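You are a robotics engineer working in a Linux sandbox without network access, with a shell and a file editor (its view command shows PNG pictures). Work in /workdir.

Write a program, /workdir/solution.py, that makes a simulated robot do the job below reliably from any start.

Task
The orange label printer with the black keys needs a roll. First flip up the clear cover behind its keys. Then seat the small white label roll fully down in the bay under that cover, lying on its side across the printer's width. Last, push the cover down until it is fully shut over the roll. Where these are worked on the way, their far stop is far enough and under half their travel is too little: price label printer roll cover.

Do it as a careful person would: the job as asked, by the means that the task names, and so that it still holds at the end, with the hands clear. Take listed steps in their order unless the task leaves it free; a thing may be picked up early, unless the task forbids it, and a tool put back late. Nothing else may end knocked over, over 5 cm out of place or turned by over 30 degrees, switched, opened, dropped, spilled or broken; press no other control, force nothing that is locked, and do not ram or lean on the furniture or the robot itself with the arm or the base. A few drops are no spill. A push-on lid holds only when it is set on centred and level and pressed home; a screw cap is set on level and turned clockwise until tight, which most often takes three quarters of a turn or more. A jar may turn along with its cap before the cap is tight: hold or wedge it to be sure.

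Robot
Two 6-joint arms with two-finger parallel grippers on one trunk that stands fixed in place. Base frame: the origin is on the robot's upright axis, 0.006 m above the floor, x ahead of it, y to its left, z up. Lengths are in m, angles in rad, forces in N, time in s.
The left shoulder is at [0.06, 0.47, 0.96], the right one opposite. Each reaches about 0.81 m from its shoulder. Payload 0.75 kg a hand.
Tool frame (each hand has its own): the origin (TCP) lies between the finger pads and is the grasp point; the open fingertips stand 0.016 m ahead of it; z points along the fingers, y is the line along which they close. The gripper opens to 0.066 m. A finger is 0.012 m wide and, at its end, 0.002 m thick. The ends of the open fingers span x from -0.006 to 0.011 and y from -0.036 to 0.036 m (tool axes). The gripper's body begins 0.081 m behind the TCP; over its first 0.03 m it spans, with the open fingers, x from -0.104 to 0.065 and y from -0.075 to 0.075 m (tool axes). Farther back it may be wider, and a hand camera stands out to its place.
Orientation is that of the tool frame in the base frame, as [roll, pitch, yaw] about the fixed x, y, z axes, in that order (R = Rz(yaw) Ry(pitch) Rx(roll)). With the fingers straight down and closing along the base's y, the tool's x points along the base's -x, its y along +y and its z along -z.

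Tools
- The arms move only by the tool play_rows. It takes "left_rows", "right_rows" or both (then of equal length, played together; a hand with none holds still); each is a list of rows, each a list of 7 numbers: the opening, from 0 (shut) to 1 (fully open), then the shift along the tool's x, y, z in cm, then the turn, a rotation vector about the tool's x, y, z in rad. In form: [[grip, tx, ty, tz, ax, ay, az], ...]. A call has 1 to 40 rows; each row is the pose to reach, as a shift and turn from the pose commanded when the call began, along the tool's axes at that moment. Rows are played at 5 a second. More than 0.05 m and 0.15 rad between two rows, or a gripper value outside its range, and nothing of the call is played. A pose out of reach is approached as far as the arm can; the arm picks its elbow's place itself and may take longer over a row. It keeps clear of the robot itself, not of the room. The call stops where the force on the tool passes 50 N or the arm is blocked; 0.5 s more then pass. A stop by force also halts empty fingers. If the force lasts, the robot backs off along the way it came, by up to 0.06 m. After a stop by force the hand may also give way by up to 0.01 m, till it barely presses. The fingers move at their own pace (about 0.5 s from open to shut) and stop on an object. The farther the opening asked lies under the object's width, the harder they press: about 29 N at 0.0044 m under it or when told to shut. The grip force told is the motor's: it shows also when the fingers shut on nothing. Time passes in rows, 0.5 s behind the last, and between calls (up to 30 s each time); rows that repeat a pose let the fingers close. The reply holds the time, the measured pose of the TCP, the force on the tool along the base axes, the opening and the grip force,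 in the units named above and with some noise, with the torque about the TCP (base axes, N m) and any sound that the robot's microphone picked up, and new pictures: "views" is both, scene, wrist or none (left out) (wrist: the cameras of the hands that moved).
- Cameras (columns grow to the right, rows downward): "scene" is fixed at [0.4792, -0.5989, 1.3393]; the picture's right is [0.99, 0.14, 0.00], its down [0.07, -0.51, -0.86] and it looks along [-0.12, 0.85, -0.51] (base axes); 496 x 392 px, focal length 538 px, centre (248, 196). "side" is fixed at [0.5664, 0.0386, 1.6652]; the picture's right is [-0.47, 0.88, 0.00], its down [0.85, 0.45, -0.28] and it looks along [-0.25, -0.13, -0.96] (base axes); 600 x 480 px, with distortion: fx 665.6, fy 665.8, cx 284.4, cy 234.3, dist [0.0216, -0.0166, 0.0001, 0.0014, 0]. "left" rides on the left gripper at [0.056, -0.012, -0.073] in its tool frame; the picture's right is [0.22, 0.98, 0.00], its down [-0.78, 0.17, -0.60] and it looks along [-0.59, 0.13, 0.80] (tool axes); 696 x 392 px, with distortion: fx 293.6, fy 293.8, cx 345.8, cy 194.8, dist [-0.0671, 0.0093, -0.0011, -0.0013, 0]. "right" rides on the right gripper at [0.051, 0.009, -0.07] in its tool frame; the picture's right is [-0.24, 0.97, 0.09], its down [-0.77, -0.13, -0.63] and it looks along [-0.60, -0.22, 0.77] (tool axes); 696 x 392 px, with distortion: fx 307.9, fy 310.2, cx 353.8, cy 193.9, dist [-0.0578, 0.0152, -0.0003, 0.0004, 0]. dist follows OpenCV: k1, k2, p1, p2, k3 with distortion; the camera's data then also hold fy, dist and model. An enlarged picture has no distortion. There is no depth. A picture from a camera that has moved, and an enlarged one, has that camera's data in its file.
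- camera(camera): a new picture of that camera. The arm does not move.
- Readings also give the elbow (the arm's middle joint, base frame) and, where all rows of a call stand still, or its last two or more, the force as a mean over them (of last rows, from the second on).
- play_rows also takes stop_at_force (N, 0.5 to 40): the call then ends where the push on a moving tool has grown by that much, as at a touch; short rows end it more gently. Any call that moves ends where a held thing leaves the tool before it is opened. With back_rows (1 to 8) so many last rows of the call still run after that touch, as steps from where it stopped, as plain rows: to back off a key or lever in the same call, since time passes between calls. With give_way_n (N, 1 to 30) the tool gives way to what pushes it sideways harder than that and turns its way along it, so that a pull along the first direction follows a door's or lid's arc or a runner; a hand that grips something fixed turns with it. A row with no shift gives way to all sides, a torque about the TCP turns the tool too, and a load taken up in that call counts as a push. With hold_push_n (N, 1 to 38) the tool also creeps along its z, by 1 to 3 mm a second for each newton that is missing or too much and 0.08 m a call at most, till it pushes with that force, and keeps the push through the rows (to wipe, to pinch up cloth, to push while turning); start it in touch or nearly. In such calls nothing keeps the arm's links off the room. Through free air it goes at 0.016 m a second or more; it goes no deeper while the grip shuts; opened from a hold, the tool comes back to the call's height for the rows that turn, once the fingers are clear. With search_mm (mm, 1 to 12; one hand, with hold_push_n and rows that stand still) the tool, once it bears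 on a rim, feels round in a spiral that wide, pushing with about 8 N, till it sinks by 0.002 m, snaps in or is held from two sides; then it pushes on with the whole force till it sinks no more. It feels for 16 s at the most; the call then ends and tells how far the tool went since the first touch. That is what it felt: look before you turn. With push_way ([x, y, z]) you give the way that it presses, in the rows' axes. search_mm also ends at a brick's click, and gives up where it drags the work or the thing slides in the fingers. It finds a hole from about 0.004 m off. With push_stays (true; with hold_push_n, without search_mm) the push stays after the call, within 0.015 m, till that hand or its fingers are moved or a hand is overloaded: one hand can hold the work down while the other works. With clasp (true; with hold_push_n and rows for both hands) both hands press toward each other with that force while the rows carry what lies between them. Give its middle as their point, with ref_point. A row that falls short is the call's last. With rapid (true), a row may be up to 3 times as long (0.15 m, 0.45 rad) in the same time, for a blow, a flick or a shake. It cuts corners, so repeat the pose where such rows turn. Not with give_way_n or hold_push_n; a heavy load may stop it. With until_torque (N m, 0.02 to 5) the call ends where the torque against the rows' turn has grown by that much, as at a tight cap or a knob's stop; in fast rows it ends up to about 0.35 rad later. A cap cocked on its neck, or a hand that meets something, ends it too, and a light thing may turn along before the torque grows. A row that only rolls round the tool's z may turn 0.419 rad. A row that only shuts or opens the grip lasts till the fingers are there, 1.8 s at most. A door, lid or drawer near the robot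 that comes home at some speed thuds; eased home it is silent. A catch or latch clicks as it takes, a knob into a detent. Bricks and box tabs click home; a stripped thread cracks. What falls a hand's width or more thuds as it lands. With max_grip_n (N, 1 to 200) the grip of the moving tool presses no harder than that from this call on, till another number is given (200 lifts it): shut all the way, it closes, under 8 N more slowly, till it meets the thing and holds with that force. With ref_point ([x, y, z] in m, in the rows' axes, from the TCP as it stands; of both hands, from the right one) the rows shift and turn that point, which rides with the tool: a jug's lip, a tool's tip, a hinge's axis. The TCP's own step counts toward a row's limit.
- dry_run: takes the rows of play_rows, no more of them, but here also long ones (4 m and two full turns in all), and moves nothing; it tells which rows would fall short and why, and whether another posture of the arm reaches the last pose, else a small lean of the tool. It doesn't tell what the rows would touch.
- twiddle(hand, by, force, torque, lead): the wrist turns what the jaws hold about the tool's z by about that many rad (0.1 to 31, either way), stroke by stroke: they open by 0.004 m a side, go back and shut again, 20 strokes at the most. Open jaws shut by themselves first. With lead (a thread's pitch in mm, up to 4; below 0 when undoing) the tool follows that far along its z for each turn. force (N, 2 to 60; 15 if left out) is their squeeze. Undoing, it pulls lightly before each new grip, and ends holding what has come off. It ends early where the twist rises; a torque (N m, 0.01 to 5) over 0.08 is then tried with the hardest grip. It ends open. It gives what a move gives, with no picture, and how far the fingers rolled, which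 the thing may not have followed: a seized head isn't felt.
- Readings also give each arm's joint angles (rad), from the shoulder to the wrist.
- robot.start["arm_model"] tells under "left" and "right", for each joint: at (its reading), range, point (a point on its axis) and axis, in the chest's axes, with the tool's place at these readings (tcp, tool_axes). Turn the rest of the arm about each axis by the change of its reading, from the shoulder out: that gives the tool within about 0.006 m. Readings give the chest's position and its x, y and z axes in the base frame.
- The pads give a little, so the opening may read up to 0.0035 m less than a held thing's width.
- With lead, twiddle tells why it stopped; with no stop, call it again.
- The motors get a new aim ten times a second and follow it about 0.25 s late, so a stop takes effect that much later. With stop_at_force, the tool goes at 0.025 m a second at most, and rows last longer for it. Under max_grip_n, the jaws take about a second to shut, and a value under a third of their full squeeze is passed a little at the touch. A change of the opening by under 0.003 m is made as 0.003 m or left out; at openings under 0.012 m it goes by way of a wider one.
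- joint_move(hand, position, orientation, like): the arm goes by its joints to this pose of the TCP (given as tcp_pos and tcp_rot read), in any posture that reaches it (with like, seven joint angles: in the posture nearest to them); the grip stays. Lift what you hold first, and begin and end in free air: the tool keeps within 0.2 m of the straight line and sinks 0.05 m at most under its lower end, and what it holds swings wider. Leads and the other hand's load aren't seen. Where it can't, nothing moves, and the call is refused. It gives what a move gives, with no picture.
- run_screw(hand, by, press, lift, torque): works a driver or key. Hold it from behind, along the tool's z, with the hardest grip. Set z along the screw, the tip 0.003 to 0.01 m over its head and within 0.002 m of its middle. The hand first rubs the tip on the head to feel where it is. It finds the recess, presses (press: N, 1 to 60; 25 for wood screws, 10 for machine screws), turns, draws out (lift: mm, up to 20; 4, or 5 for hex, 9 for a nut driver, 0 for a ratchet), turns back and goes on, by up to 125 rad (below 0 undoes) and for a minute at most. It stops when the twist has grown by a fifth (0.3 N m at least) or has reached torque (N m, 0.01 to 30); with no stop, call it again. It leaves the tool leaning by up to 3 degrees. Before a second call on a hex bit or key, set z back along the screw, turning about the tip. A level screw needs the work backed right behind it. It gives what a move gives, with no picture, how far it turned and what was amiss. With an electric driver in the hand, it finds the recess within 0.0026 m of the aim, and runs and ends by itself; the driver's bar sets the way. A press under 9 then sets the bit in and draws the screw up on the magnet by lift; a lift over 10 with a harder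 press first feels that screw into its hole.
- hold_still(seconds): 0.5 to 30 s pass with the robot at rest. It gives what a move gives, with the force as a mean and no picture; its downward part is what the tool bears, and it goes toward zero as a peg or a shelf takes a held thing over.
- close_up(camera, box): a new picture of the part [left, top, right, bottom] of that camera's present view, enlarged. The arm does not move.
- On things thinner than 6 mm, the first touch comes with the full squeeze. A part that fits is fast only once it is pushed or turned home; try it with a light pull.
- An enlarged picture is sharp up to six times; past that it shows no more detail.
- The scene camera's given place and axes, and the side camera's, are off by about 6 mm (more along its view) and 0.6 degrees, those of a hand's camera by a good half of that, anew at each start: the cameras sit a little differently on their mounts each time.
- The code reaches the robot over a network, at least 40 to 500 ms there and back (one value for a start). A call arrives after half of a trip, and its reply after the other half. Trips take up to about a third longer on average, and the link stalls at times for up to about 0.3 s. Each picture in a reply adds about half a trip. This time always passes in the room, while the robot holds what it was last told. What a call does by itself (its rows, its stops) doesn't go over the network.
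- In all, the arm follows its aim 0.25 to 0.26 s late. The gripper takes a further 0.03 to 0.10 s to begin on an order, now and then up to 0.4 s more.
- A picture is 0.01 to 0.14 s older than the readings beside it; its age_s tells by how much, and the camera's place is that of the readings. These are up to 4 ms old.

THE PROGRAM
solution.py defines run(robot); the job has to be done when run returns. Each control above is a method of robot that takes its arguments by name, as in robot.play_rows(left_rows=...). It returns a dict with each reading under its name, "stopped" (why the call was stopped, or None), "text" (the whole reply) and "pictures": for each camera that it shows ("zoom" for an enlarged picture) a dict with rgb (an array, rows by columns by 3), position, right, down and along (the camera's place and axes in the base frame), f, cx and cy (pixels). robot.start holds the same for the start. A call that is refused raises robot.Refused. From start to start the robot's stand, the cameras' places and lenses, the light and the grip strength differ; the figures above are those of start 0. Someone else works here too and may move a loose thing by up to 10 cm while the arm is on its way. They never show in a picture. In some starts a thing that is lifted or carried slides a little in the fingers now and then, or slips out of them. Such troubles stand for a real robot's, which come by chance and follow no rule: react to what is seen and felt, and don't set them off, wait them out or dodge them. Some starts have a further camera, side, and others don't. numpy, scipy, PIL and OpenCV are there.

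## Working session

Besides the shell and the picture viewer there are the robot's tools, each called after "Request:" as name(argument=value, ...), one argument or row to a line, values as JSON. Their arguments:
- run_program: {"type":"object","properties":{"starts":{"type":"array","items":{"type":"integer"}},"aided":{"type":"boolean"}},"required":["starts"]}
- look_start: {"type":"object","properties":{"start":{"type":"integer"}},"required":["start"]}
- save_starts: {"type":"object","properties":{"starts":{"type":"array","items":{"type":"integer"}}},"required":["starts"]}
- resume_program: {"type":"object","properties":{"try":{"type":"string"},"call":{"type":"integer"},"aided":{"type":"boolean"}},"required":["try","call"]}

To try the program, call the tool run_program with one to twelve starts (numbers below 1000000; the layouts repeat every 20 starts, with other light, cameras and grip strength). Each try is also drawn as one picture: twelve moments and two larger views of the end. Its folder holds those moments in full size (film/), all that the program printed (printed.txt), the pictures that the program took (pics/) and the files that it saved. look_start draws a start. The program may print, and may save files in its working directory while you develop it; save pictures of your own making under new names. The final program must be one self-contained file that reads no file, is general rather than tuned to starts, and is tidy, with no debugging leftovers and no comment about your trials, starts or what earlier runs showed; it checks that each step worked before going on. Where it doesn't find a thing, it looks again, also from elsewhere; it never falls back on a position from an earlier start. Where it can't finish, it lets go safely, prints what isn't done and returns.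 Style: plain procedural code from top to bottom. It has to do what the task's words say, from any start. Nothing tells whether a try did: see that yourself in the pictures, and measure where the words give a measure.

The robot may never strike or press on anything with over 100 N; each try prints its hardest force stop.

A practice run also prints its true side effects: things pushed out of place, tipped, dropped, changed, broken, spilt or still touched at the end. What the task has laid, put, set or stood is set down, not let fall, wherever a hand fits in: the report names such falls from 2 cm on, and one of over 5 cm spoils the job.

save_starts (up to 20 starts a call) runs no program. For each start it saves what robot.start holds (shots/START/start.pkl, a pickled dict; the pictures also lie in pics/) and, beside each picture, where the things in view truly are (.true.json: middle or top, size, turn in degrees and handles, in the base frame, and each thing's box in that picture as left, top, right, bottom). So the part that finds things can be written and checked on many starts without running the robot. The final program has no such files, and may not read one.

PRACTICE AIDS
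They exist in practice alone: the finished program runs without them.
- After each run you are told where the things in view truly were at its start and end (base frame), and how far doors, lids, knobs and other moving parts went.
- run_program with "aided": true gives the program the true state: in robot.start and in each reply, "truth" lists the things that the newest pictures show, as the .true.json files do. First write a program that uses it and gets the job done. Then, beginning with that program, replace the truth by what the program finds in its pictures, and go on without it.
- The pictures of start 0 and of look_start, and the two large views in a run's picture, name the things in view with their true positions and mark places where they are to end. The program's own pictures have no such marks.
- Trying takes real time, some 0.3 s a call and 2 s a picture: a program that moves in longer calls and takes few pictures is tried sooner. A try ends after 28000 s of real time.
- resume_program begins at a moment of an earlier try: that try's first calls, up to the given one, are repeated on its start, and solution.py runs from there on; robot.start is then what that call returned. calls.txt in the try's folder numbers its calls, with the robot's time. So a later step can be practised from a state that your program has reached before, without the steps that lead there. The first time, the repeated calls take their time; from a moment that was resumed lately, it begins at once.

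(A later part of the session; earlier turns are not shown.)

```bash
cd /workdir && ls w w/p runs && wc -l w/p/*.py && cat w/p/a_head.py w/p/b_vis.py
```

```text
runs:
002_start12
002_start9
004_start0
005_start12
006_start12
007_start15
008_start15
009_start1
010_start1

w:
F.pkl
a.png
b.png
coll.py
common.py
ctl0.py
dv.py
e1.py
e2.py
e3.py
e4.py
ed.py
geo.py
lib0.py
m_left.png
m_right.png
m_scene.png
m_side.png
mk.sh
mkdev.sh
mkfinal.sh
mounts.pkl
o.txt
o1.txt
o2.txt
occ0.npy
occ1.npy
p
sv.py
t1.py
t10.py
t11.py
t12.py
t13.py
t14.py
t15.py
t16.py
t17.py
t18.py
t19.py
t2.py
t3.py
t4.py
t5.py
t6.py
t7.py
t8.py
t9.py
vis0.py
vw.py

w/p:
a_head.py
b_vis.py
c_arm.py
d_look.py
e_task.py
z_dev.py
  113 w/p/a_head.py
  339 w/p/b_vis.py
  174 w/p/c_arm.py
  143 w/p/d_look.py
  262 w/p/e_task.py
   47 w/p/z_dev.py
 1078 total
"""Put the label roll into the orange label printer.

The right hand flips the clear cover up while the left one holds the printer down, the left hand
lays the roll in the bay, and the right hand pushes the cover shut. Things are found by fitting
their outlines to the pictures. Unless a name says otherwise, places are in the printer's frame:
the origin on the table under its middle, x toward its back, y to its left, z up.
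"""
from types import SimpleNamespace

import cv2
import numpy as np
from numpy.linalg import inv, norm
from scipy.spatial.transform import Rotation

# Shapes, in metres.
BODY_HALF = np.array([0.095, 0.06])
DECK = 0.05
KEYPAD_SLOPE = 0.235
HINGE = np.array([0.0943, 0.0, 0.052])
TAB_MIDDLE = np.array([0.0183, 0.0, 0.0805])
TAB_HALF = np.array([0.0051, 0.0147, 0.0024])
ROLL_RADIUS = 0.0135
ROLL_LENGTH = 0.05
SEAT = np.array([0.055, 0.0, DECK + ROLL_RADIUS])

# The robot.
JOINTS = [0, 1, 3, 4, 5, 6]                              # the joints that turn
STIFFNESS = np.array([240, 240, 240, 30, 30, 30.0])      # N m / rad
FULL_OPENING, GRASP_OPENING, RELEASE_OPENING = 0.066, 0.044, 0.033
WRIST = np.array([0.0, 0.0, -0.2])                       # in the tool's frame
FINGERTIP = np.array([0.002, 0.0, 0.017])                # in the tool's frame
FINGER = np.array([                                      # one finger's corners, y from its pad
    (-0.0024, 0, 0.0177), (0.0064, 0, 0.0177), (0.0077, 0.003, 0.016), (-0.0157, 0.0036, -0.02),
    (0.0151, 0.0182, -0.02), (0.0151, 0, -0.02), (0.022, 0.028, -0.04), (0.022, 0, -0.045),
    (-0.028, 0.028, -0.04), (-0.028, 0, -0.05), (-0.028, 0.028, -0.07), (-0.028, 0, -0.07)])
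FINGERS_DOWN = np.diag([-1.0, 1.0, -1.0])


class Setback(Exception):
    """A step did not work."""


# ---------------------------------------------------------------- geometry

def pose(rotation=np.eye(3), position=(0, 0, 0)):
    result = np.eye(4)
    result[:3, :3] = rotation
    result[:3, 3] = position
    return result


def turn(vector):
    return cv2.Rodrigues(np.array(vector, float))[0]


def turn_vector(rotation):
    return Rotation.from_matrix(rotation).as_rotvec()


def nearest_rotation(axes):
    u, _, v = np.linalg.svd(np.array(axes, float).T)
    return u @ v


def about(axis, degrees):
    return turn(np.eye(3)["xyz".index(axis)] * np.radians(degrees))


def apply(frame, points):
    return np.asarray(points) @ frame[:3, :3].T + frame[:3, 3]


def difference(end, start):
    """The shift and the turn vector that lead from one pose to another."""
    return np.r_[end[:3, 3] - start[:3, 3], turn_vector(end[:3, :3] @ start[:3, :3].T)]


def changed(start, change):
    return pose(turn(change[3:]) @ start[:3, :3], start[:3, 3] + change[:3])


def unit(vectors):
    return vectors / (norm(vectors, axis=-1, keepdims=True) + 1e-12)


def grid(*axes):
    return np.stack(np.meshgrid(*axes, indexing="ij"), -1).reshape(-1, len(axes))


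def heading(frame):
    return np.degrees(np.arctan2(frame[1, 0], frame[0, 0]))


def cover_pose(angle):
    """The frame at the cover's hinge when the cover is open by that many degrees."""
    return pose(about("y", angle), HINGE)


def on_cover(angle, point):
    """Where a point of the shut cover lies when the cover is open by that many degrees."""
    return apply(cover_pose(angle), np.array(point) - HINGE)


def body_top(x):
    return np.minimum(DECK, 0.0467 + KEYPAD_SLOPE * x)


def ground(points, margin=0.0):
    """The height of the printer's body, or else of the table, under the points."""
    over = (np.abs(points[..., :2]) < BODY_HALF + margin).all(-1)
    return np.where(over, body_top(points[..., 0]), 0.0)


# ---------------------------------------------------------------- outlines in pictures
# An outline is an array of rows: a point, the way the edge runs there, and the way across it
# in which the picture's values rise.

def prepare(picture, camera=None):
    """A view: the picture's lens, the camera's pose and the colour measures used to find things."""
    if camera is None:
        camera = pose(nearest_rotation([picture[axis] for axis in ("right", "down", "along")]), picture["position"])
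    rgb = cv2.GaussianBlur(picture["rgb"].astype(np.float32), (0, 0), 0.7)
    warm = 0.3 * rgb[..., 0] + 0.7 * rgb[..., 1]
    orange = warm - rgb[..., 2]
    return SimpleNamespace(
        camera=camera,
        size=np.array(rgb.shape[1::-1]),  #DEV
        free=np.pad(np.ones(np.subtract(warm.shape, 6), np.float32), 3),
        focal=np.array([picture["f"], picture.get("fy", picture["f"])]),
        centre=np.array([picture["cx"], picture["cy"]]) - 0.5,
        distortion=picture.get("dist", (0, 0, 0, 0, 0)),
        orange=orange,
        is_orange=np.clip(orange / (warm + 15) / 0.25 - 1, -1, 1),
        light=rgb.mean(2),
        not_black=60 * np.log(np.clip(rgb.max(2), 30, 170)),
        not_white=-200 * rgb.min(2) / (rgb.max(2) + 10) + 2 * np.maximum(70 - rgb.max(2), 0))


def pixels(view, points):
    """Where points given in the camera's frame show in the picture."""
    k1, k2, p1, p2, k3 = view.distortion
    depth = np.maximum(points[..., 2], 1e-3)
    x = np.clip(points[..., 0] / depth, -1.9, 1.9)
    y = np.clip(points[..., 1] / depth, -1.2, 1.2)
    r2 = x * x + y * y
    gain = 1 + r2 * (k1 + r2 * (k2 + r2 * k3))
    bent = np.stack([x * gain + 2 * p1 * x * y + p2 * (r2 + 2 * x * x),
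                     y * gain + 2 * p2 * x * y + p1 * (r2 + 2 * y * y)], -1)
    return view.centre + view.focal * bent


def sample(image, spots):
    spots = spots.astype(np.float32)
    return cv2.remap(image, spots[..., 0], spots[..., 1], cv2.INTER_LINEAR,
                     borderMode=cv2.BORDER_REPLICATE)


def in_picture(view, spots):
    return sample(view.free, spots).reshape(spots.shape[:-1]) > 0.5


def hide(view, corners):
    """Leave out the part of the picture that a convex body (camera frame) covers."""
    cv2.fillConvexPoly(view.free, cv2.convexHull(pixels(view, corners).round().astype(np.int32)), 0)


def project(view, thing, outline):
    """Pixels and rising directions of the outline of a thing posed in the camera's frame."""
    points = outline[:, :3]
    spots = pixels(view, apply(thing, points))
    along = pixels(view, apply(thing, points + 1e-4 * outline[:, 3:6])) - spots
    across = pixels(view, apply(thing, points + 1e-4 * outline[:, 6:9])) - spots
    normals = unit(np.c_[along[:, 1], -along[:, 0]])
    return spots, normals * np.sign((normals * across).sum(1))[:, None]


def best_shift(view, image, thing, outline, shifts, gap):
    """The contrast across the outline at the best of the shifts (camera axes), and that pose."""
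    _, normals = project(view, thing, outline)
    spots = pixels(view, apply(thing, outline[:, :3]) + shifts[:, None])
    rise = sample(image, spots + gap * normals) - sample(image, spots - gap * normals)
    shown = in_picture(view, spots)
    scores = (np.tanh(rise / 25) * shown).mean(1) / np.maximum(shown.mean(1), 0.7)
    return scores.max(), pose(position=shifts[scores.argmax()]) @ thing


def rising_edges(image, spots, normals, reach):
    """How far along each normal the nearest strong rise lies, and how strong it is."""
    steps = np.arange(-reach - 2, reach + 3.0)
    profiles = sample(image, spots[:, None] + steps[:, None] * normals[:, None])
    slopes = profiles[:, 2:] - profiles[:, :-2]
    inner = slopes[:, 1:-1]
    peaks = (inner >= slopes[:, :-2]) & (inner >= slopes[:, 2:])
    best = np.where(peaks, inner * (1 - 0.5 * np.abs(steps[2:-2]) / reach), -1).argmax(1)
    rows = np.arange(len(spots))
    before, top, after = (slopes[rows, best + k] for k in range(3))
    fraction = np.clip(0.5 * (before - after) / np.minimum(before - 2 * top + after, -1e-6), -1, 1)
    return steps[best + 2] + fraction, top * peaks[rows, best]


def fit_outline(view, image, outline_of, guess, freedom, search):
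    """Pull a thing's pose (camera frame) onto the edges within `search` metres of its outline.

    freedom tells how far the pose may stray from the guess along and about the thing's own axes.
    The result holds the pose, and the number and the share of outline points that met an edge.
    """
    thing = guess
    widest = search * view.focal[0] / norm(guess[:3, 3])
    nudges = [pose(turn(step[3:]), step[:3]) for step in 1e-5 * np.eye(6)]
    for part in (1.0, 0.8, 0.6, 0.4, 0.2, 0.0, 0.0):
        reach = max(2, int(part * widest))
        outline = outline_of(thing)
        spots, normals = project(view, thing, outline)
        shown = in_picture(view, spots) & (apply(thing, outline[:, :3])[:, 2] > 0.02)
        if shown.sum() < 25:
            return SimpleNamespace(pose=thing, hits=0, share=0.0)
        offsets, strength = rising_edges(image, spots, normals, reach)
        used = shown & (strength > max(6, 0.25 * np.percentile(strength[shown], 80)))
        points, normals = outline[used, :3], normals[used]
        edges = spots[used] + offsets[used, None] * normals
        hold = (0.5 * reach / np.array(freedom)) ** 2
        for _ in range(3):
            tried = np.array([apply(thing @ nudge, points) for nudge in [pose()] + nudges])
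            misses = ((pixels(view, tried) - edges) * normals).sum(-1)
            miss, slopes = misses[0], (misses[1:] - misses[0]) / 1e-5
            weighted = slopes / (1 + (miss / (0.3 * reach)) ** 2) ** 2
            stray = inv(guess) @ thing
            stray = np.r_[stray[:3, 3], turn_vector(stray[:3, :3])]
            step = -np.linalg.solve(weighted @ slopes.T + np.diag(hold), weighted @ miss + hold * stray)
            thing = thing @ pose(turn(step[3:]), step[:3])
    hits = int((np.abs(miss) < 1).sum())
    return SimpleNamespace(pose=thing, hits=hits, share=hits / shown.sum())


def convex_outline(corners, thing, count=60):
    """The outline of a convex body with these corners, rising outward."""
    seen = apply(thing, corners)
    flat = (seen[:, :2] / np.maximum(seen[:, 2:], 1e-3)).astype(np.float32)
    first = cv2.convexHull(flat, returnPoints=False).ravel()
    second = np.roll(first, -1)
    run = np.r_[0, np.cumsum(norm(flat[second] - flat[first], axis=1))]
    place = np.interp((np.arange(count) + 0.5) / count * run[-1], run, np.arange(len(run)))
    start, end = corners[first[place.astype(int)]], corners[second[place.astype(int)]]
    points = start + (place % 1)[:, None] * (end - start)
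    along = unit(end - start)
    across = unit(np.cross(along, points - inv(thing)[:3, 3]))
    across *= np.sign((across * (points - corners.mean(0))).sum(1))[:, None]
    return np.c_[points, along, across]


# ---------------------------------------------------------------- the hands' cameras

HAND_BODY = np.vstack([                                  # the fingers' rail and the camera, with a margin
    grid(np.linspace(-0.04, 0.033, 5), np.linspace(-0.08, 0.08, 11), [-0.105, -0.076]),
    grid([0.04, 0.07], [-0.03, 0, 0.03], [-0.09, -0.062])])


def fingers(opening):
    """The corners of both fingers in the tool's frame."""
    finger = FINGER + [0, opening / 2, 0]
    return finger, finger * [1, -1, 1]


def camera_on_hand(picture, tool, opening):
    """The camera's pose in the tool's frame, corrected by where its picture shows the fingers."""
    edges = [((-0.0024, 0.0, 0.0177), (0.0064, 0.0, 0.0177), (0, 0, 1), 10),
             ((-0.0024, 0.0, 0.0177), (-0.0157, 0.0036, -0.02), (-1, 0, 0.3), 20),
             ((0.0077, 0.003, 0.016), (0.0151, 0.0182, -0.02), (1, 1, 0.6), 20)]
    finger = np.array([np.r_[point + [0, opening / 2, 0], unit(np.subtract(end, start)), outward]
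                       for start, end, outward, count in edges
                       for point in np.linspace(start, end, count + 4)[2:-2]])
    outline = np.vstack([finger, finger * np.tile([1, -1, 1], 3)])
    view = prepare(picture)
    given = inv(view.camera) @ tool
    steps = np.arange(-9, 10) * 0.001
    _, guess = best_shift(view, view.not_black, given, outline, grid(steps, steps, 3 * steps[5:-5]), 3)
    fit = fit_outline(view, view.light, lambda _: outline, guess, [0.01] * 3 + [0.006] * 3, 0.0015)
    return inv(fit.pose if fit.share > 0.6 else given)


# ---------------------------------------------------------------- the printer

def rounded_prism(profile, middle, half, radius, counts, sign):
    """Points on the edges of a prism along y with an anticlockwise (x, z) profile.

    A row holds the point (on the rounding's axis), the edge's direction, the normals of its two
    faces, the radius, and the sign: 1 where orange lies outside of the prism, -1 where inside.
    """
    corners = np.insert(np.array(profile, float), 1, middle, axis=1)
    side = np.array([0.0, 1.0, 0.0])
    after = np.cross(side, unit(np.roll(corners, -1, 0) - corners))
    before = np.roll(after, 1, 0)
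    corners -= radius * (after + before) / (1 + (after * before).sum(1))[:, None]
    out = (half - radius) * side
    rows = []
    for i, (crosswise, lengthwise) in enumerate(counts):
        here, there = corners[i], corners[(i + 1) % len(corners)]
        for start, end, face, count in ((here - out, here + out, before[i], crosswise),
                                        (here - out, there - out, -side, lengthwise),
                                        (here + out, there + out, side, lengthwise)):
            rows += [np.r_[start + (k + 0.5) / count * (end - start), unit(end - start),
                           after[i], face, radius, sign] for k in range(count)]
    return np.array(rows)


def printer_model():
    """The edges of the body, display and keys, and spots that are orange (> 0) or not (< 0)."""
    uphill = unit(np.array([1, KEYPAD_SLOPE]))
    tilt = np.array([uphill, [-uphill[1], uphill[0]]])
    key = np.array([[-0.0073, -0.0013], [0.0073, -0.0013], [0.0073, 0.0025], [-0.0073, 0.0025]]) @ tilt
    display = np.array([[-0.0085, -2e-4], [0.0085, -2e-4], [0.0085, 0], [-0.0085, 0]]) @ tilt
    body = [(-0.0948, 0.004), (0.0943, 0.004), (0.0943, DECK), (0.0152, DECK), (-0.0948, 0.0248)]
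    edges = [rounded_prism(body, 0, 0.0597, 0.0055, [(22, 36), (22, 8), (22, 14), (22, 22), (22, 3)], -1),
             rounded_prism(display + [-0.0009, 0.0466], 0, 0.04, 0, [(20, 4), (20, 0)] * 2, 1)]
    spots = [(-0.001, y, -1.4) for y in np.linspace(-0.034, 0.034, 11)]
    spots += [(x, y, 0.6) for x, y in grid(np.linspace(0.015, 0.085, 5), np.linspace(-0.05, 0.05, 6))]
    for x in -0.083 + 0.02 * np.arange(4):
        spots += [(x + dx, y, 1) for dx, y in grid([0, 0.01], [-0.053, -0.017, 0.017, 0.053])]
        for y in (-0.034, 0, 0.034):
            edges.append(rounded_prism(key + [x, body_top(x)], y, 0.0129, 0.0018, [(6, 3), (6, 0)] * 2, 1))
            spots += [(x, y + dy, -1.4) for dy in (-0.008, 0, 0.008)]
            spots += [(x + 0.01, y + dy, 0.7) for dy in (-0.006, 0.006)]
    spots = np.array(spots)
    return np.vstack(edges), np.c_[spots[:, :2], body_top(spots[:, 0])], spots[:, 2] / np.abs(spots[:, 2]).sum()


PRINTER_EDGES, PRINTER_SPOTS, SPOT_WEIGHTS = printer_model()


def printer_outline(thing):
    sight = inv(thing)[:3, 3] - PRINTER_EDGES[:, :3]
    rim = ((sight * PRINTER_EDGES[:, 6:9]).sum(1) > 0) != ((sight * PRINTER_EDGES[:, 9:12]).sum(1) > 0)
    points, along, face, other, radius, sign = np.split(PRINTER_EDGES[rim], [3, 6, 9, 12, 13], axis=1)
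    outward = unit(np.cross(along, sight[rim]))
    outward *= np.sign((outward * (face + other)).sum(1))[:, None]
    return np.c_[points + radius * outward, along, sign * outward]


def printer_near(view, guess):
    """Fit the printer near a guessed pose in the camera's frame; None if it isn't there."""
    per_metre = view.focal[0] / norm(guess[:3, 3])
    mask = cv2.GaussianBlur(view.is_orange, (0, 0), max(0.5, 0.001 * per_metre))
    steps = np.arange(-16, 17) * max(1, 0.003 * per_metre)
    shifts = grid(steps, steps)
    starts = []
    for yaw, scale in grid([-7, 0, 7], [0.88, 1, 1.13]):
        start = pose(guess[:3, :3] @ about("z", yaw), guess[:3, 3] * scale)
        spots = pixels(view, apply(start, PRINTER_SPOTS)) + shifts[:, None]
        scores = (sample(mask, spots) * in_picture(view, spots)) @ SPOT_WEIGHTS
        middle = apply(start, [0, 0, DECK])
        shifted = middle + np.r_[shifts[scores.argmax()] / view.focal * middle[2], 0]
        starts.append((scores.max(), pose(turn(np.cross(unit(middle), unit(shifted)))) @ start))
    starts.sort(key=lambda entry: -entry[0])
    fits = [fit_outline(view, view.orange, printer_outline, start, [0.015] * 3 + [0.04, 0.04, 0.08], 0.005)
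            for _, start in starts[:3]]
    fit = max(fits, key=lambda fit: fit.hits)
    return fit if fit.hits >= 60 and fit.share >= 0.5 else None


def printer_anywhere(view):
    """Search the space ahead of the robot for the printer; its fit, or None."""
    places = grid(np.arange(0.2, 0.75, 0.01), np.arange(-0.45, 0.45, 0.01), [0.8])
    to_camera = inv(view.camera)
    middles = pixels(view, apply(to_camera, places + [0, 0, 0.04]))
    fuzzy = cv2.GaussianBlur(view.is_orange, (0, 0), 5)
    places = places[in_picture(view, middles) & (sample(fuzzy, middles[None])[0] > -0.7)]
    if len(places) == 0:
        return None
    around = np.radians(np.arange(0, 360, 10))
    ring = np.c_[0.15 * np.cos(around), 0.13 * np.sin(around), np.full(len(around), 0.02)]
    starts = []
    for yaw in range(-40, 41, 20):
        spots = np.vstack([PRINTER_SPOTS, ring]) @ about("z", yaw).T + places[:, None]
        spots = pixels(view, apply(to_camera, spots))
        found = sample(view.is_orange, spots) * in_picture(view, spots)
        scores = found @ np.r_[np.maximum(SPOT_WEIGHTS, 0), np.full(len(ring), -0.6 / len(ring))]
        for _ in range(2):
            place = places[scores.argmax()]
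            starts.append((scores.max(), to_camera @ pose(about("z", yaw), place)))
            scores[norm(places - place, axis=1) < 0.08] = -9
    starts.sort(key=lambda entry: -entry[0])
    fits = [printer_near(view, start) for _, start in starts[:6]]
    return max((fit for fit in fits if fit and fit.hits >= 180), key=lambda fit: fit.hits, default=None)


# ---------------------------------------------------------------- the cover and the roll
# These take a view whose `printer` is the printer's pose in the camera's frame.

TAB_CORNERS = np.vstack([TAB_MIDDLE - HINGE + (TAB_HALF - 0.0011 * bevel) * grid([-1, 1], [-1, 1], [-1, 1])
                         for bevel in 1 - np.eye(3)])
ROLL_CORNERS = np.array([[x * ROLL_LENGTH, ROLL_RADIUS * np.cos(a), ROLL_RADIUS * np.sin(a)]
                         for x, a in grid([-0.5, 0.5], np.radians(np.arange(0, 360, 10)))])


def tab_outline(thing):
    return convex_outline(TAB_CORNERS, thing)


def roll_outline(thing):
    return convex_outline(ROLL_CORNERS, thing)


def cover_angle_in(view):
    """The cover's angle in degrees, read from its black tab; None if the tab doesn't show."""
    gap = max(1.5, 0.002 * view.focal[0] / norm(view.printer[:3, 3]))
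    covers = [view.printer @ cover_pose(angle) for angle in range(-2, 95)]
    score, guess = max((best_shift(view, view.not_black, cover, tab_outline(cover), np.zeros((1, 3)), gap)
                        for cover in covers), key=lambda entry: entry[0])
    fit = fit_outline(view, view.light, tab_outline, guess, [2e-4, 1e-3, 2e-4, 0.002, 0.1, 0.002], 0.002)
    angle = np.degrees(turn_vector((inv(view.printer) @ fit.pose)[:3, :3])[1])
    trace("tab", round(angle, 1), round(score, 2), round(fit.share, 2))  #DEV
    return angle if score > 0.45 and fit.share > 0.5 else None


def roll_near(view, guess, spread, swing):
    """Fit the roll near a guessed pose, whose x is the roll's axis.

    It may lie `spread` metres off along its own axes, and be turned by `swing` degrees about its z.
    Gives how well it fits, from 0 to 1, and the pose.
    """
    guess = view.printer @ guess
    shifts = grid(*(np.linspace(-s, s, 2 * round(s / 0.003) + 1) for s in spread)) @ guess[:3, :3].T
    gap = max(1.5, 0.0025 * view.focal[0] / norm(guess[:3, 3]))
    starts = [guess @ pose(about("z", 15 * k)) for k in range(-(swing // 15), swing // 15 + 1)]
    _, start = max((best_shift(view, view.not_white, start, roll_outline(start), shifts, gap)
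                    for start in starts), key=lambda entry: entry[0])
    freedom = np.r_[np.add(spread, 0.0005), 0.01, 0.005 + 4 * spread[2], 0.005 + np.radians(min(swing, 20))]
    fit = fit_outline(view, view.not_white, roll_outline, start, freedom, 0.004)
    contrast, _ = best_shift(view, view.not_white, fit.pose, roll_outline(fit.pose), np.zeros((1, 3)), gap)
    return min(fit.share, 1.5 * contrast), inv(view.printer) @ fit.pose


def roll_anywhere(view):
    """Search the table round the printer, and the printer's top, for the roll; as roll_near."""
    xs, ys = np.arange(-0.17, 0.22, 0.004), np.arange(-0.3, 0.38, 0.004)
    places = grid(xs, ys, [ROLL_RADIUS])
    places[:, 2] += ground(places)
    spots = pixels(view, apply(view.printer, places))
    ring = 0.036 * np.array([[np.cos(a), np.sin(a), 0] for a in np.radians(np.arange(0, 360, 30))])
    inner, outer = (sample(view.not_white, pixels(view, apply(view.printer, places)[:, None] + k * ring))
                    for k in (0.2, 1))
    scores = (np.percentile(outer, 30, axis=1) - inner.mean(1)) * in_picture(view, spots)
    found = []
    for _ in range(8):
        place = places[scores.argmax()]
        found.append(roll_near(view, pose(position=place), [0.015, 0.015, 0], 90))
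        scores[norm(places - place, axis=1) < 0.025] = -99
    found.sort(key=lambda entry: -entry[0])  #DEV
    trace("rolls", [(round(s, 2), np.round(p[:3, 3] * 1000).astype(int).tolist(), round(heading(p))) for s, p in found[:3]])  #DEV
    return max(found, key=lambda entry: entry[0])
```

```bash
cd /workdir && cat w/p/c_arm.py w/p/d_look.py
```

```text
# ---------------------------------------------------------------- the arms
# Because of friction and sag, a joint only moves up once its aim leads it by `high`, and only
# down once the lead is `low`. Its true angle is its reading plus an offset that the cameras tell.

def kinematics(arm, joints):
    """The tool's pose in the base frame at these joint angles, and the Jacobian."""
    model = arm.model
    frame = pose(position=arm.chest)
    axes = []
    for joint, angle in zip(JOINTS, joints):
        axis, point = unit(np.array(model["axis"][joint])), np.array(model["point"][joint])
        axes.append((frame[:3, :3] @ axis, apply(frame, point)))
        rotation = turn(axis * (angle - model["at"][joint]))
        frame = frame @ pose(rotation, point - rotation @ point)
    tool = frame @ pose(nearest_rotation(model["tool_axes"]), model["tcp"])
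    axes, points = np.array(axes).transpose(1, 0, 2)
    return tool, np.c_[np.cross(axes, tool[:3, 3] - points), axes].T


def solve_joints(arm, target, joints, count=6):
    """Joint angles near the given ones for a tool pose in the base frame.

    With a count of 3 the wrist stays as it is, and only the position is met.
    """
    joints = np.array(joints, float)
    for _ in range(50):
        tool, jacobian = kinematics(arm, joints)
        error, jacobian = difference(target, tool)[:count], jacobian[:count, :count]
        if np.abs(error).max() < 1e-5:
            break
        step = np.linalg.solve(jacobian.T @ jacobian + 1e-5 * np.eye(count), jacobian.T @ error)
        joints[:count] += step * min(1, 0.3 / np.abs(step).max())
    return joints


def posture(job, arm, tool):
    """The true joint angles for a tool pose, with the elbow up and the wrist bent down."""
    joints = solve_joints(arm, job.printer @ tool, [0.8, 0.4, 1.5, 0, 1, 0])
    if joints[4] < 0:
        joints[3:] = joints[3] + np.pi, -joints[4], joints[5] + np.pi
    return (joints + np.pi) % (2 * np.pi) - np.pi


def take_readings(job, reply):
    for arm in job.arms:
        rotation = Rotation.from_euler("xyz", reply[arm.name + "_tcp_rot"]).as_matrix()
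        arm.reading = pose(rotation, reply[arm.name + "_tcp_pos"])
        arm.joints = solve_joints(arm, arm.reading, np.array(reply[arm.name + "_joint angles"])[JOINTS])
        arm.opening = reply[arm.name + "_opening"]


def tool_pose(job, arm):
    """Where the tool is, as well as is known."""
    return inv(job.printer) @ kinematics(arm, arm.joints + arm.offsets)[0]


def play(job, arm, aims):
    """Command these poses (base frame) one after the other, with the arm's present grip."""
    steps = []
    for start, end in zip([arm.aim] + aims, aims):
        change = difference(end, start)
        count = int(max(norm(change[:3]) / 0.028, norm(change[3:]) / 0.14)) + 1
        steps += [changed(start, change * (k + 1) / count) for k in range(count)]
    for first in range(0, len(steps), 40):
        batch = steps[first:first + 40]
        moves = [inv(arm.aim) @ aim for aim in batch]
        rows = [np.r_[arm.grip / FULL_OPENING, 100 * m[:3, 3], turn_vector(m[:3, :3])].tolist() for m in moves]
        reply = job.robot.play_rows(**{arm.name + "_rows": rows})
        take_readings(job, reply)
        arm.aim = batch[-1]
        if reply["stopped"]:
            for each in job.arms:    # after a stop both arms hold where they are, and no longer sag
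                each.aim = each.reading
                each.low, each.high = (each.low - each.high) / 2, (each.high - each.low) / 2
            raise Setback(reply["stopped"])


def joint_path(job, arm, goals, pace):
    """Joint readings that take the tool through the goals in straight lines, slowing at the end."""
    path = [arm.joints + arm.offsets]
    for goal in goals:
        start, end = path[-1], posture(job, arm, goal)
        first, last = kinematics(arm, start)[0], kinematics(arm, end)[0]
        if norm(difference(last, job.printer @ goal)[:3]) > 0.005:
            raise Setback("the place is out of reach")
        change = difference(last, first)
        count = int(max(norm(change[:3]), np.abs(end - start).max() / 7) / pace) + 1
        parts = np.r_[1:count, count - 0.4, count] if goal is goals[-1] else np.r_[1:count + 1]
        path += [solve_joints(arm, changed(first, part * change), start + part * (end - start), 3)
                 for part in parts / count]
    return np.array(path) - arm.offsets


def move(job, arm, *goals, pace=0.02, touching=False):
    """Take the tool through the goals, leading each joint past its friction."""
    path = joint_path(job, arm, goals, pace)
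    lead = np.clip(solve_joints(arm, arm.aim, arm.joints) - arm.joints, arm.low, arm.high)
    turned_at, way, aims = path[0], np.zeros(6), []
    for previous, joints in zip(path, path[1:]):
        moving = (np.abs(joints - turned_at) > 0.001) | ((joints - turned_at) * way > 0)
        way = np.where(moving, np.sign(joints - turned_at), way)
        turned_at = np.where(moving, joints, turned_at)
        needed = np.select([way > 0, way < 0], [arm.high, arm.low], lead)
        if np.abs(needed - lead)[:3].max() > 0.01:
            aims.append(previous + needed)
        lead = needed
        aims.append(joints + lead)
    play(job, arm, [kinematics(arm, aim)[0] for aim in aims + aims[-1:]])
    if not touching:
        short = 0.7 * np.clip(path[-1] - arm.joints, -0.012, 0.012)
        arm.high = np.maximum(arm.high + short * (way > 0), arm.low)
        arm.low = np.minimum(arm.low + short * (way < 0), arm.high)
    trace_move(job, arm, goals[-1], way, aims[-1] - arm.joints)  #DEV


def distance_to(job, arm, goal):
    return norm(tool_pose(job, arm)[:3, 3] - goal[:3, 3])


def settle(job, arm, goal):
    """Move slowly to the goal, and correct until the tool reads within 2 mm of it."""
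    for _ in range(3):
        move(job, arm, goal, pace=0.007)
        if distance_to(job, arm, goal) < 0.002:
            break


def press(job, arm, force):
    """Bear on what is under the fingertips, building up to about that force."""
    tool, jacobian = kinematics(arm, arm.joints + arm.offsets)
    push = job.printer[:3, :3] @ force
    give = jacobian.T @ np.r_[push, np.cross(tool[:3, :3] @ FINGERTIP, push)] / STIFFNESS
    slack = arm.joints + (arm.low + arm.high) / 2
    play(job, arm, [kinematics(arm, slack + part * give)[0] for part in np.linspace(0.1, 1, 10)])
    trace_move(job, arm, inv(job.printer) @ tool, np.zeros(6), give)  #DEV


def set_grip(job, arm, width):
    arm.grip = width
    play(job, arm, [arm.aim] * 3)
    trace("grip", arm.name, width, arm.opening)  #DEV


def hand_rotation(yaw, pitch, lean=0):
    """Fingers down, pitched to point toward the heading `yaw`, then leant about that heading."""
    return about("z", yaw) @ about("x", lean) @ about("y", -pitch) @ FINGERS_DOWN


def hand_at(rotation, place, part=FINGERTIP):
    """The tool's pose that brings a part of the hand to a place."""
    return pose(rotation, np.array(place) - rotation @ part)


def shifted(tool, x=0.0, y=0.0, z=0.0):
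    return pose(position=(x, y, z)) @ tool


def backed_off(tool, distance):
    return tool @ pose(position=(0, 0, -distance))


def awkwardness(job, arm, tool, opening):
    """How bad a pose is for reach, for the wrist, and for room over table, printer and open cover."""
    points = apply(tool, np.vstack([HAND_BODY, *fingers(opening)]))
    by_cover = (np.abs(points[:, :2] - [0.108, 0]) < [0.02, 0.055]).all(1)
    clash = max(0, (np.where(by_cover, 0.135, ground(points, 0.004)) - points[:, 2]).max())
    stretch = norm(apply(job.printer @ tool, WRIST) - arm.chest - arm.model["point"][1])
    if clash > 0.01 or stretch > 0.6:
        return np.inf
    wrist = posture(job, arm, tool)[3:]
    return (2000 * clash + (max(0, stretch - 0.53) / 0.025) ** 2 + 20 * max(0, 0.35 - wrist[1])
            + 20 * max(0, np.abs(wrist).max() - 2.5))


# ---------------------------------------------------------------- looking
# job.doubt is the covariance of the printer's x, y, z and heading and of both arms' offsets.

def look(job, arm):
    """A view from the hand's camera, with the printer where it is believed to be."""
    picture = job.robot.camera(camera=arm.name)["pictures"][arm.name]
    view = prepare(picture, job.printer @ tool_pose(job, arm) @ arm.mount)
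    view.printer = inv(view.camera) @ job.printer
    for finger in fingers(arm.opening):
        hide(view, apply(inv(arm.mount), finger))
    trace_view(view)  #DEV
    return view


def reconcile(job, arm, view):
    """Share out what a hand's view of the printer differs by, to the arm and the printer (Kalman)."""
    seen = view.camera @ view.printer @ pose(position=(0, 0, DECK))
    error = difference(shifted(job.printer, z=DECK), seen)
    tool, jacobian = kinematics(arm, arm.joints + arm.offsets)
    jacobian[:3] += np.cross(jacobian[3:].T, seen[:3, 3] - tool[:3, 3]).T
    effect = np.hstack([-np.eye(6)[:, [0, 1, 2, 5]]] + [jacobian * (each is arm) for each in job.arms])
    drift = np.repeat([0.003 * (each is arm) for each in job.arms], 6)
    for slide in (0.0005, 0.05):
        doubt = job.doubt + np.diag(np.r_[slide, slide, 0, 5 * slide, drift] ** 2)
        weight = inv(effect @ doubt @ effect.T + np.diag(np.repeat([0.0005, 0.005], 3) ** 2))
        if error @ weight @ error < 15:
            break
    gain = doubt @ effect.T @ weight
    job.doubt = doubt - gain @ effect @ doubt
    place, spin, *offsets = np.split(gain @ error, [3, 4, 10])
    job.printer = changed(job.printer, np.r_[place, 0, 0, spin])
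    for each, offset in zip(job.arms, offsets):
        each.offsets = each.offsets + offset
    trace("    e", np.round(error[:3] * 1000, 1), np.round(np.degrees(error[3:]), 1), "MOVED" * (slide > 0.01), round(error @ weight @ error), np.round(arm.offsets * 1000), np.round(job.printer[:3, 3] * 1000), round(heading(job.printer), 1), end=1)  #DEV


def sight(job, arm):
    """Find the printer with the hand's camera and correct what is believed; gives the view."""
    view = look(job, arm)
    if arm.held is not None:
        hide(view, apply(inv(arm.mount) @ arm.held, ROLL_CORNERS))
    fit = printer_near(view, view.printer) or printer_anywhere(view)
    if fit is None:
        raise Setback("the hand's camera does not show the printer")
    view.printer = fit.pose
    trace("  sight", arm.name[0], fit.hits, round(fit.share, 2))  #DEV
    reconcile(job, arm, view)
    return view


def approach(job, arm, goal, within):
    """Go to the goal until the hand's camera shows that the tool is that near to it."""
    for _ in range(4):
        move(job, arm, goal)
        view = sight(job, arm)
        if distance_to(job, arm, goal) < within:
            return view
    raise Setback("the hand does not get to its place")


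def views_of_printer(job):
    """One after the other, new views from all cameras that show the printer, the fixed ones first."""
    for camera in ("scene", "side", "left", "right"):
        if camera in job.robot.start["pictures"]:
            view = prepare(job.robot.camera(camera=camera)["pictures"][camera])
            fit = printer_anywhere(view)
            if fit:
                view.printer = fit.pose
                yield view


def find_printer(job):
    """Set the printer's pose in the base frame; the hands move about if no camera shows it."""
    view = next(views_of_printer(job), None)
    for aside, yaw in ((0.32, 55), (0.15, 5), (0.35, 25)):
        if view is None:
            for arm in job.arms:
                elsewhere = pose(hand_rotation(-arm.side * yaw, 10), [0.25, arm.side * aside, 1.08])
                move(job, arm, inv(job.printer) @ elsewhere)
            view = next(views_of_printer(job), None)
    if view is None:
        raise Setback("the printer was not found")
    found = view.camera @ view.printer
    job.printer = pose(about("z", heading(found)), found[:3, 3])
    job.doubt[:4], job.doubt[:, :4] = 0, 0
    job.doubt[:4, :4] = np.diag([0.008, 0.008, 0.008, 0.012]) ** 2
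    trace("printer", job.printer[:3, 3], heading(job.printer))  #DEV


def lookout(arm):
    """The hand's resting pose, clear of the work, with the printer and its cover in view."""
    return hand_at(hand_rotation(-48 * arm.side, 18), [-0.08, 0.16 * arm.side, 0.2])


def survey(job, arm):
    """A view of the printer from the hand's resting pose."""
    if arm.held is None:
        arm.grip = FULL_OPENING
    try:
        return approach(job, arm, lookout(arm), 0.025)
    except Setback:
        find_printer(job)
        return approach(job, arm, lookout(arm), 0.025)


def all_views(job, *arms):
    """New views of the printer: from these hands at rest, then from every camera."""
    for arm in arms:
        yield survey(job, arm)
    yield from views_of_printer(job)


def cover_angle(job):
    """The cover's angle in degrees, from the first camera that shows its tab."""
    for view in all_views(job, job.right, job.left):
        angle = cover_angle_in(view)
        if angle is not None:
            return angle
    raise Setback("the cover's tab was not found")


def find_roll(job):
    """The roll's pose, from the first camera that shows it clearly, or else from the best one."""
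    found = []
    for view in all_views(job, job.left, job.right):
        found.append(roll_anywhere(view))
        if found[-1][0] > 0.8:
            break
    score, roll = max(found, key=lambda entry: entry[0])
    if score < 0.6:
        raise Setback("the roll was not found")
    return roll


def refit_roll(job, arm, roll, spread, swing):
    """The roll's pose as the hand's camera sees it near the given one, or None."""
    view = look(job, arm)
    score, found = roll_near(view, roll, spread, swing)
    trace("  roll", round(score, 2), np.round((found[:3, 3] - roll[:3, 3]) * 1000, 1), np.round(found[:3, 3] * 1000, 1), np.round(np.degrees(turn_vector(found[:3, :3])), 1))  #DEV
    view.roll = found  #DEV
    return found if score > 0.45 else None
```

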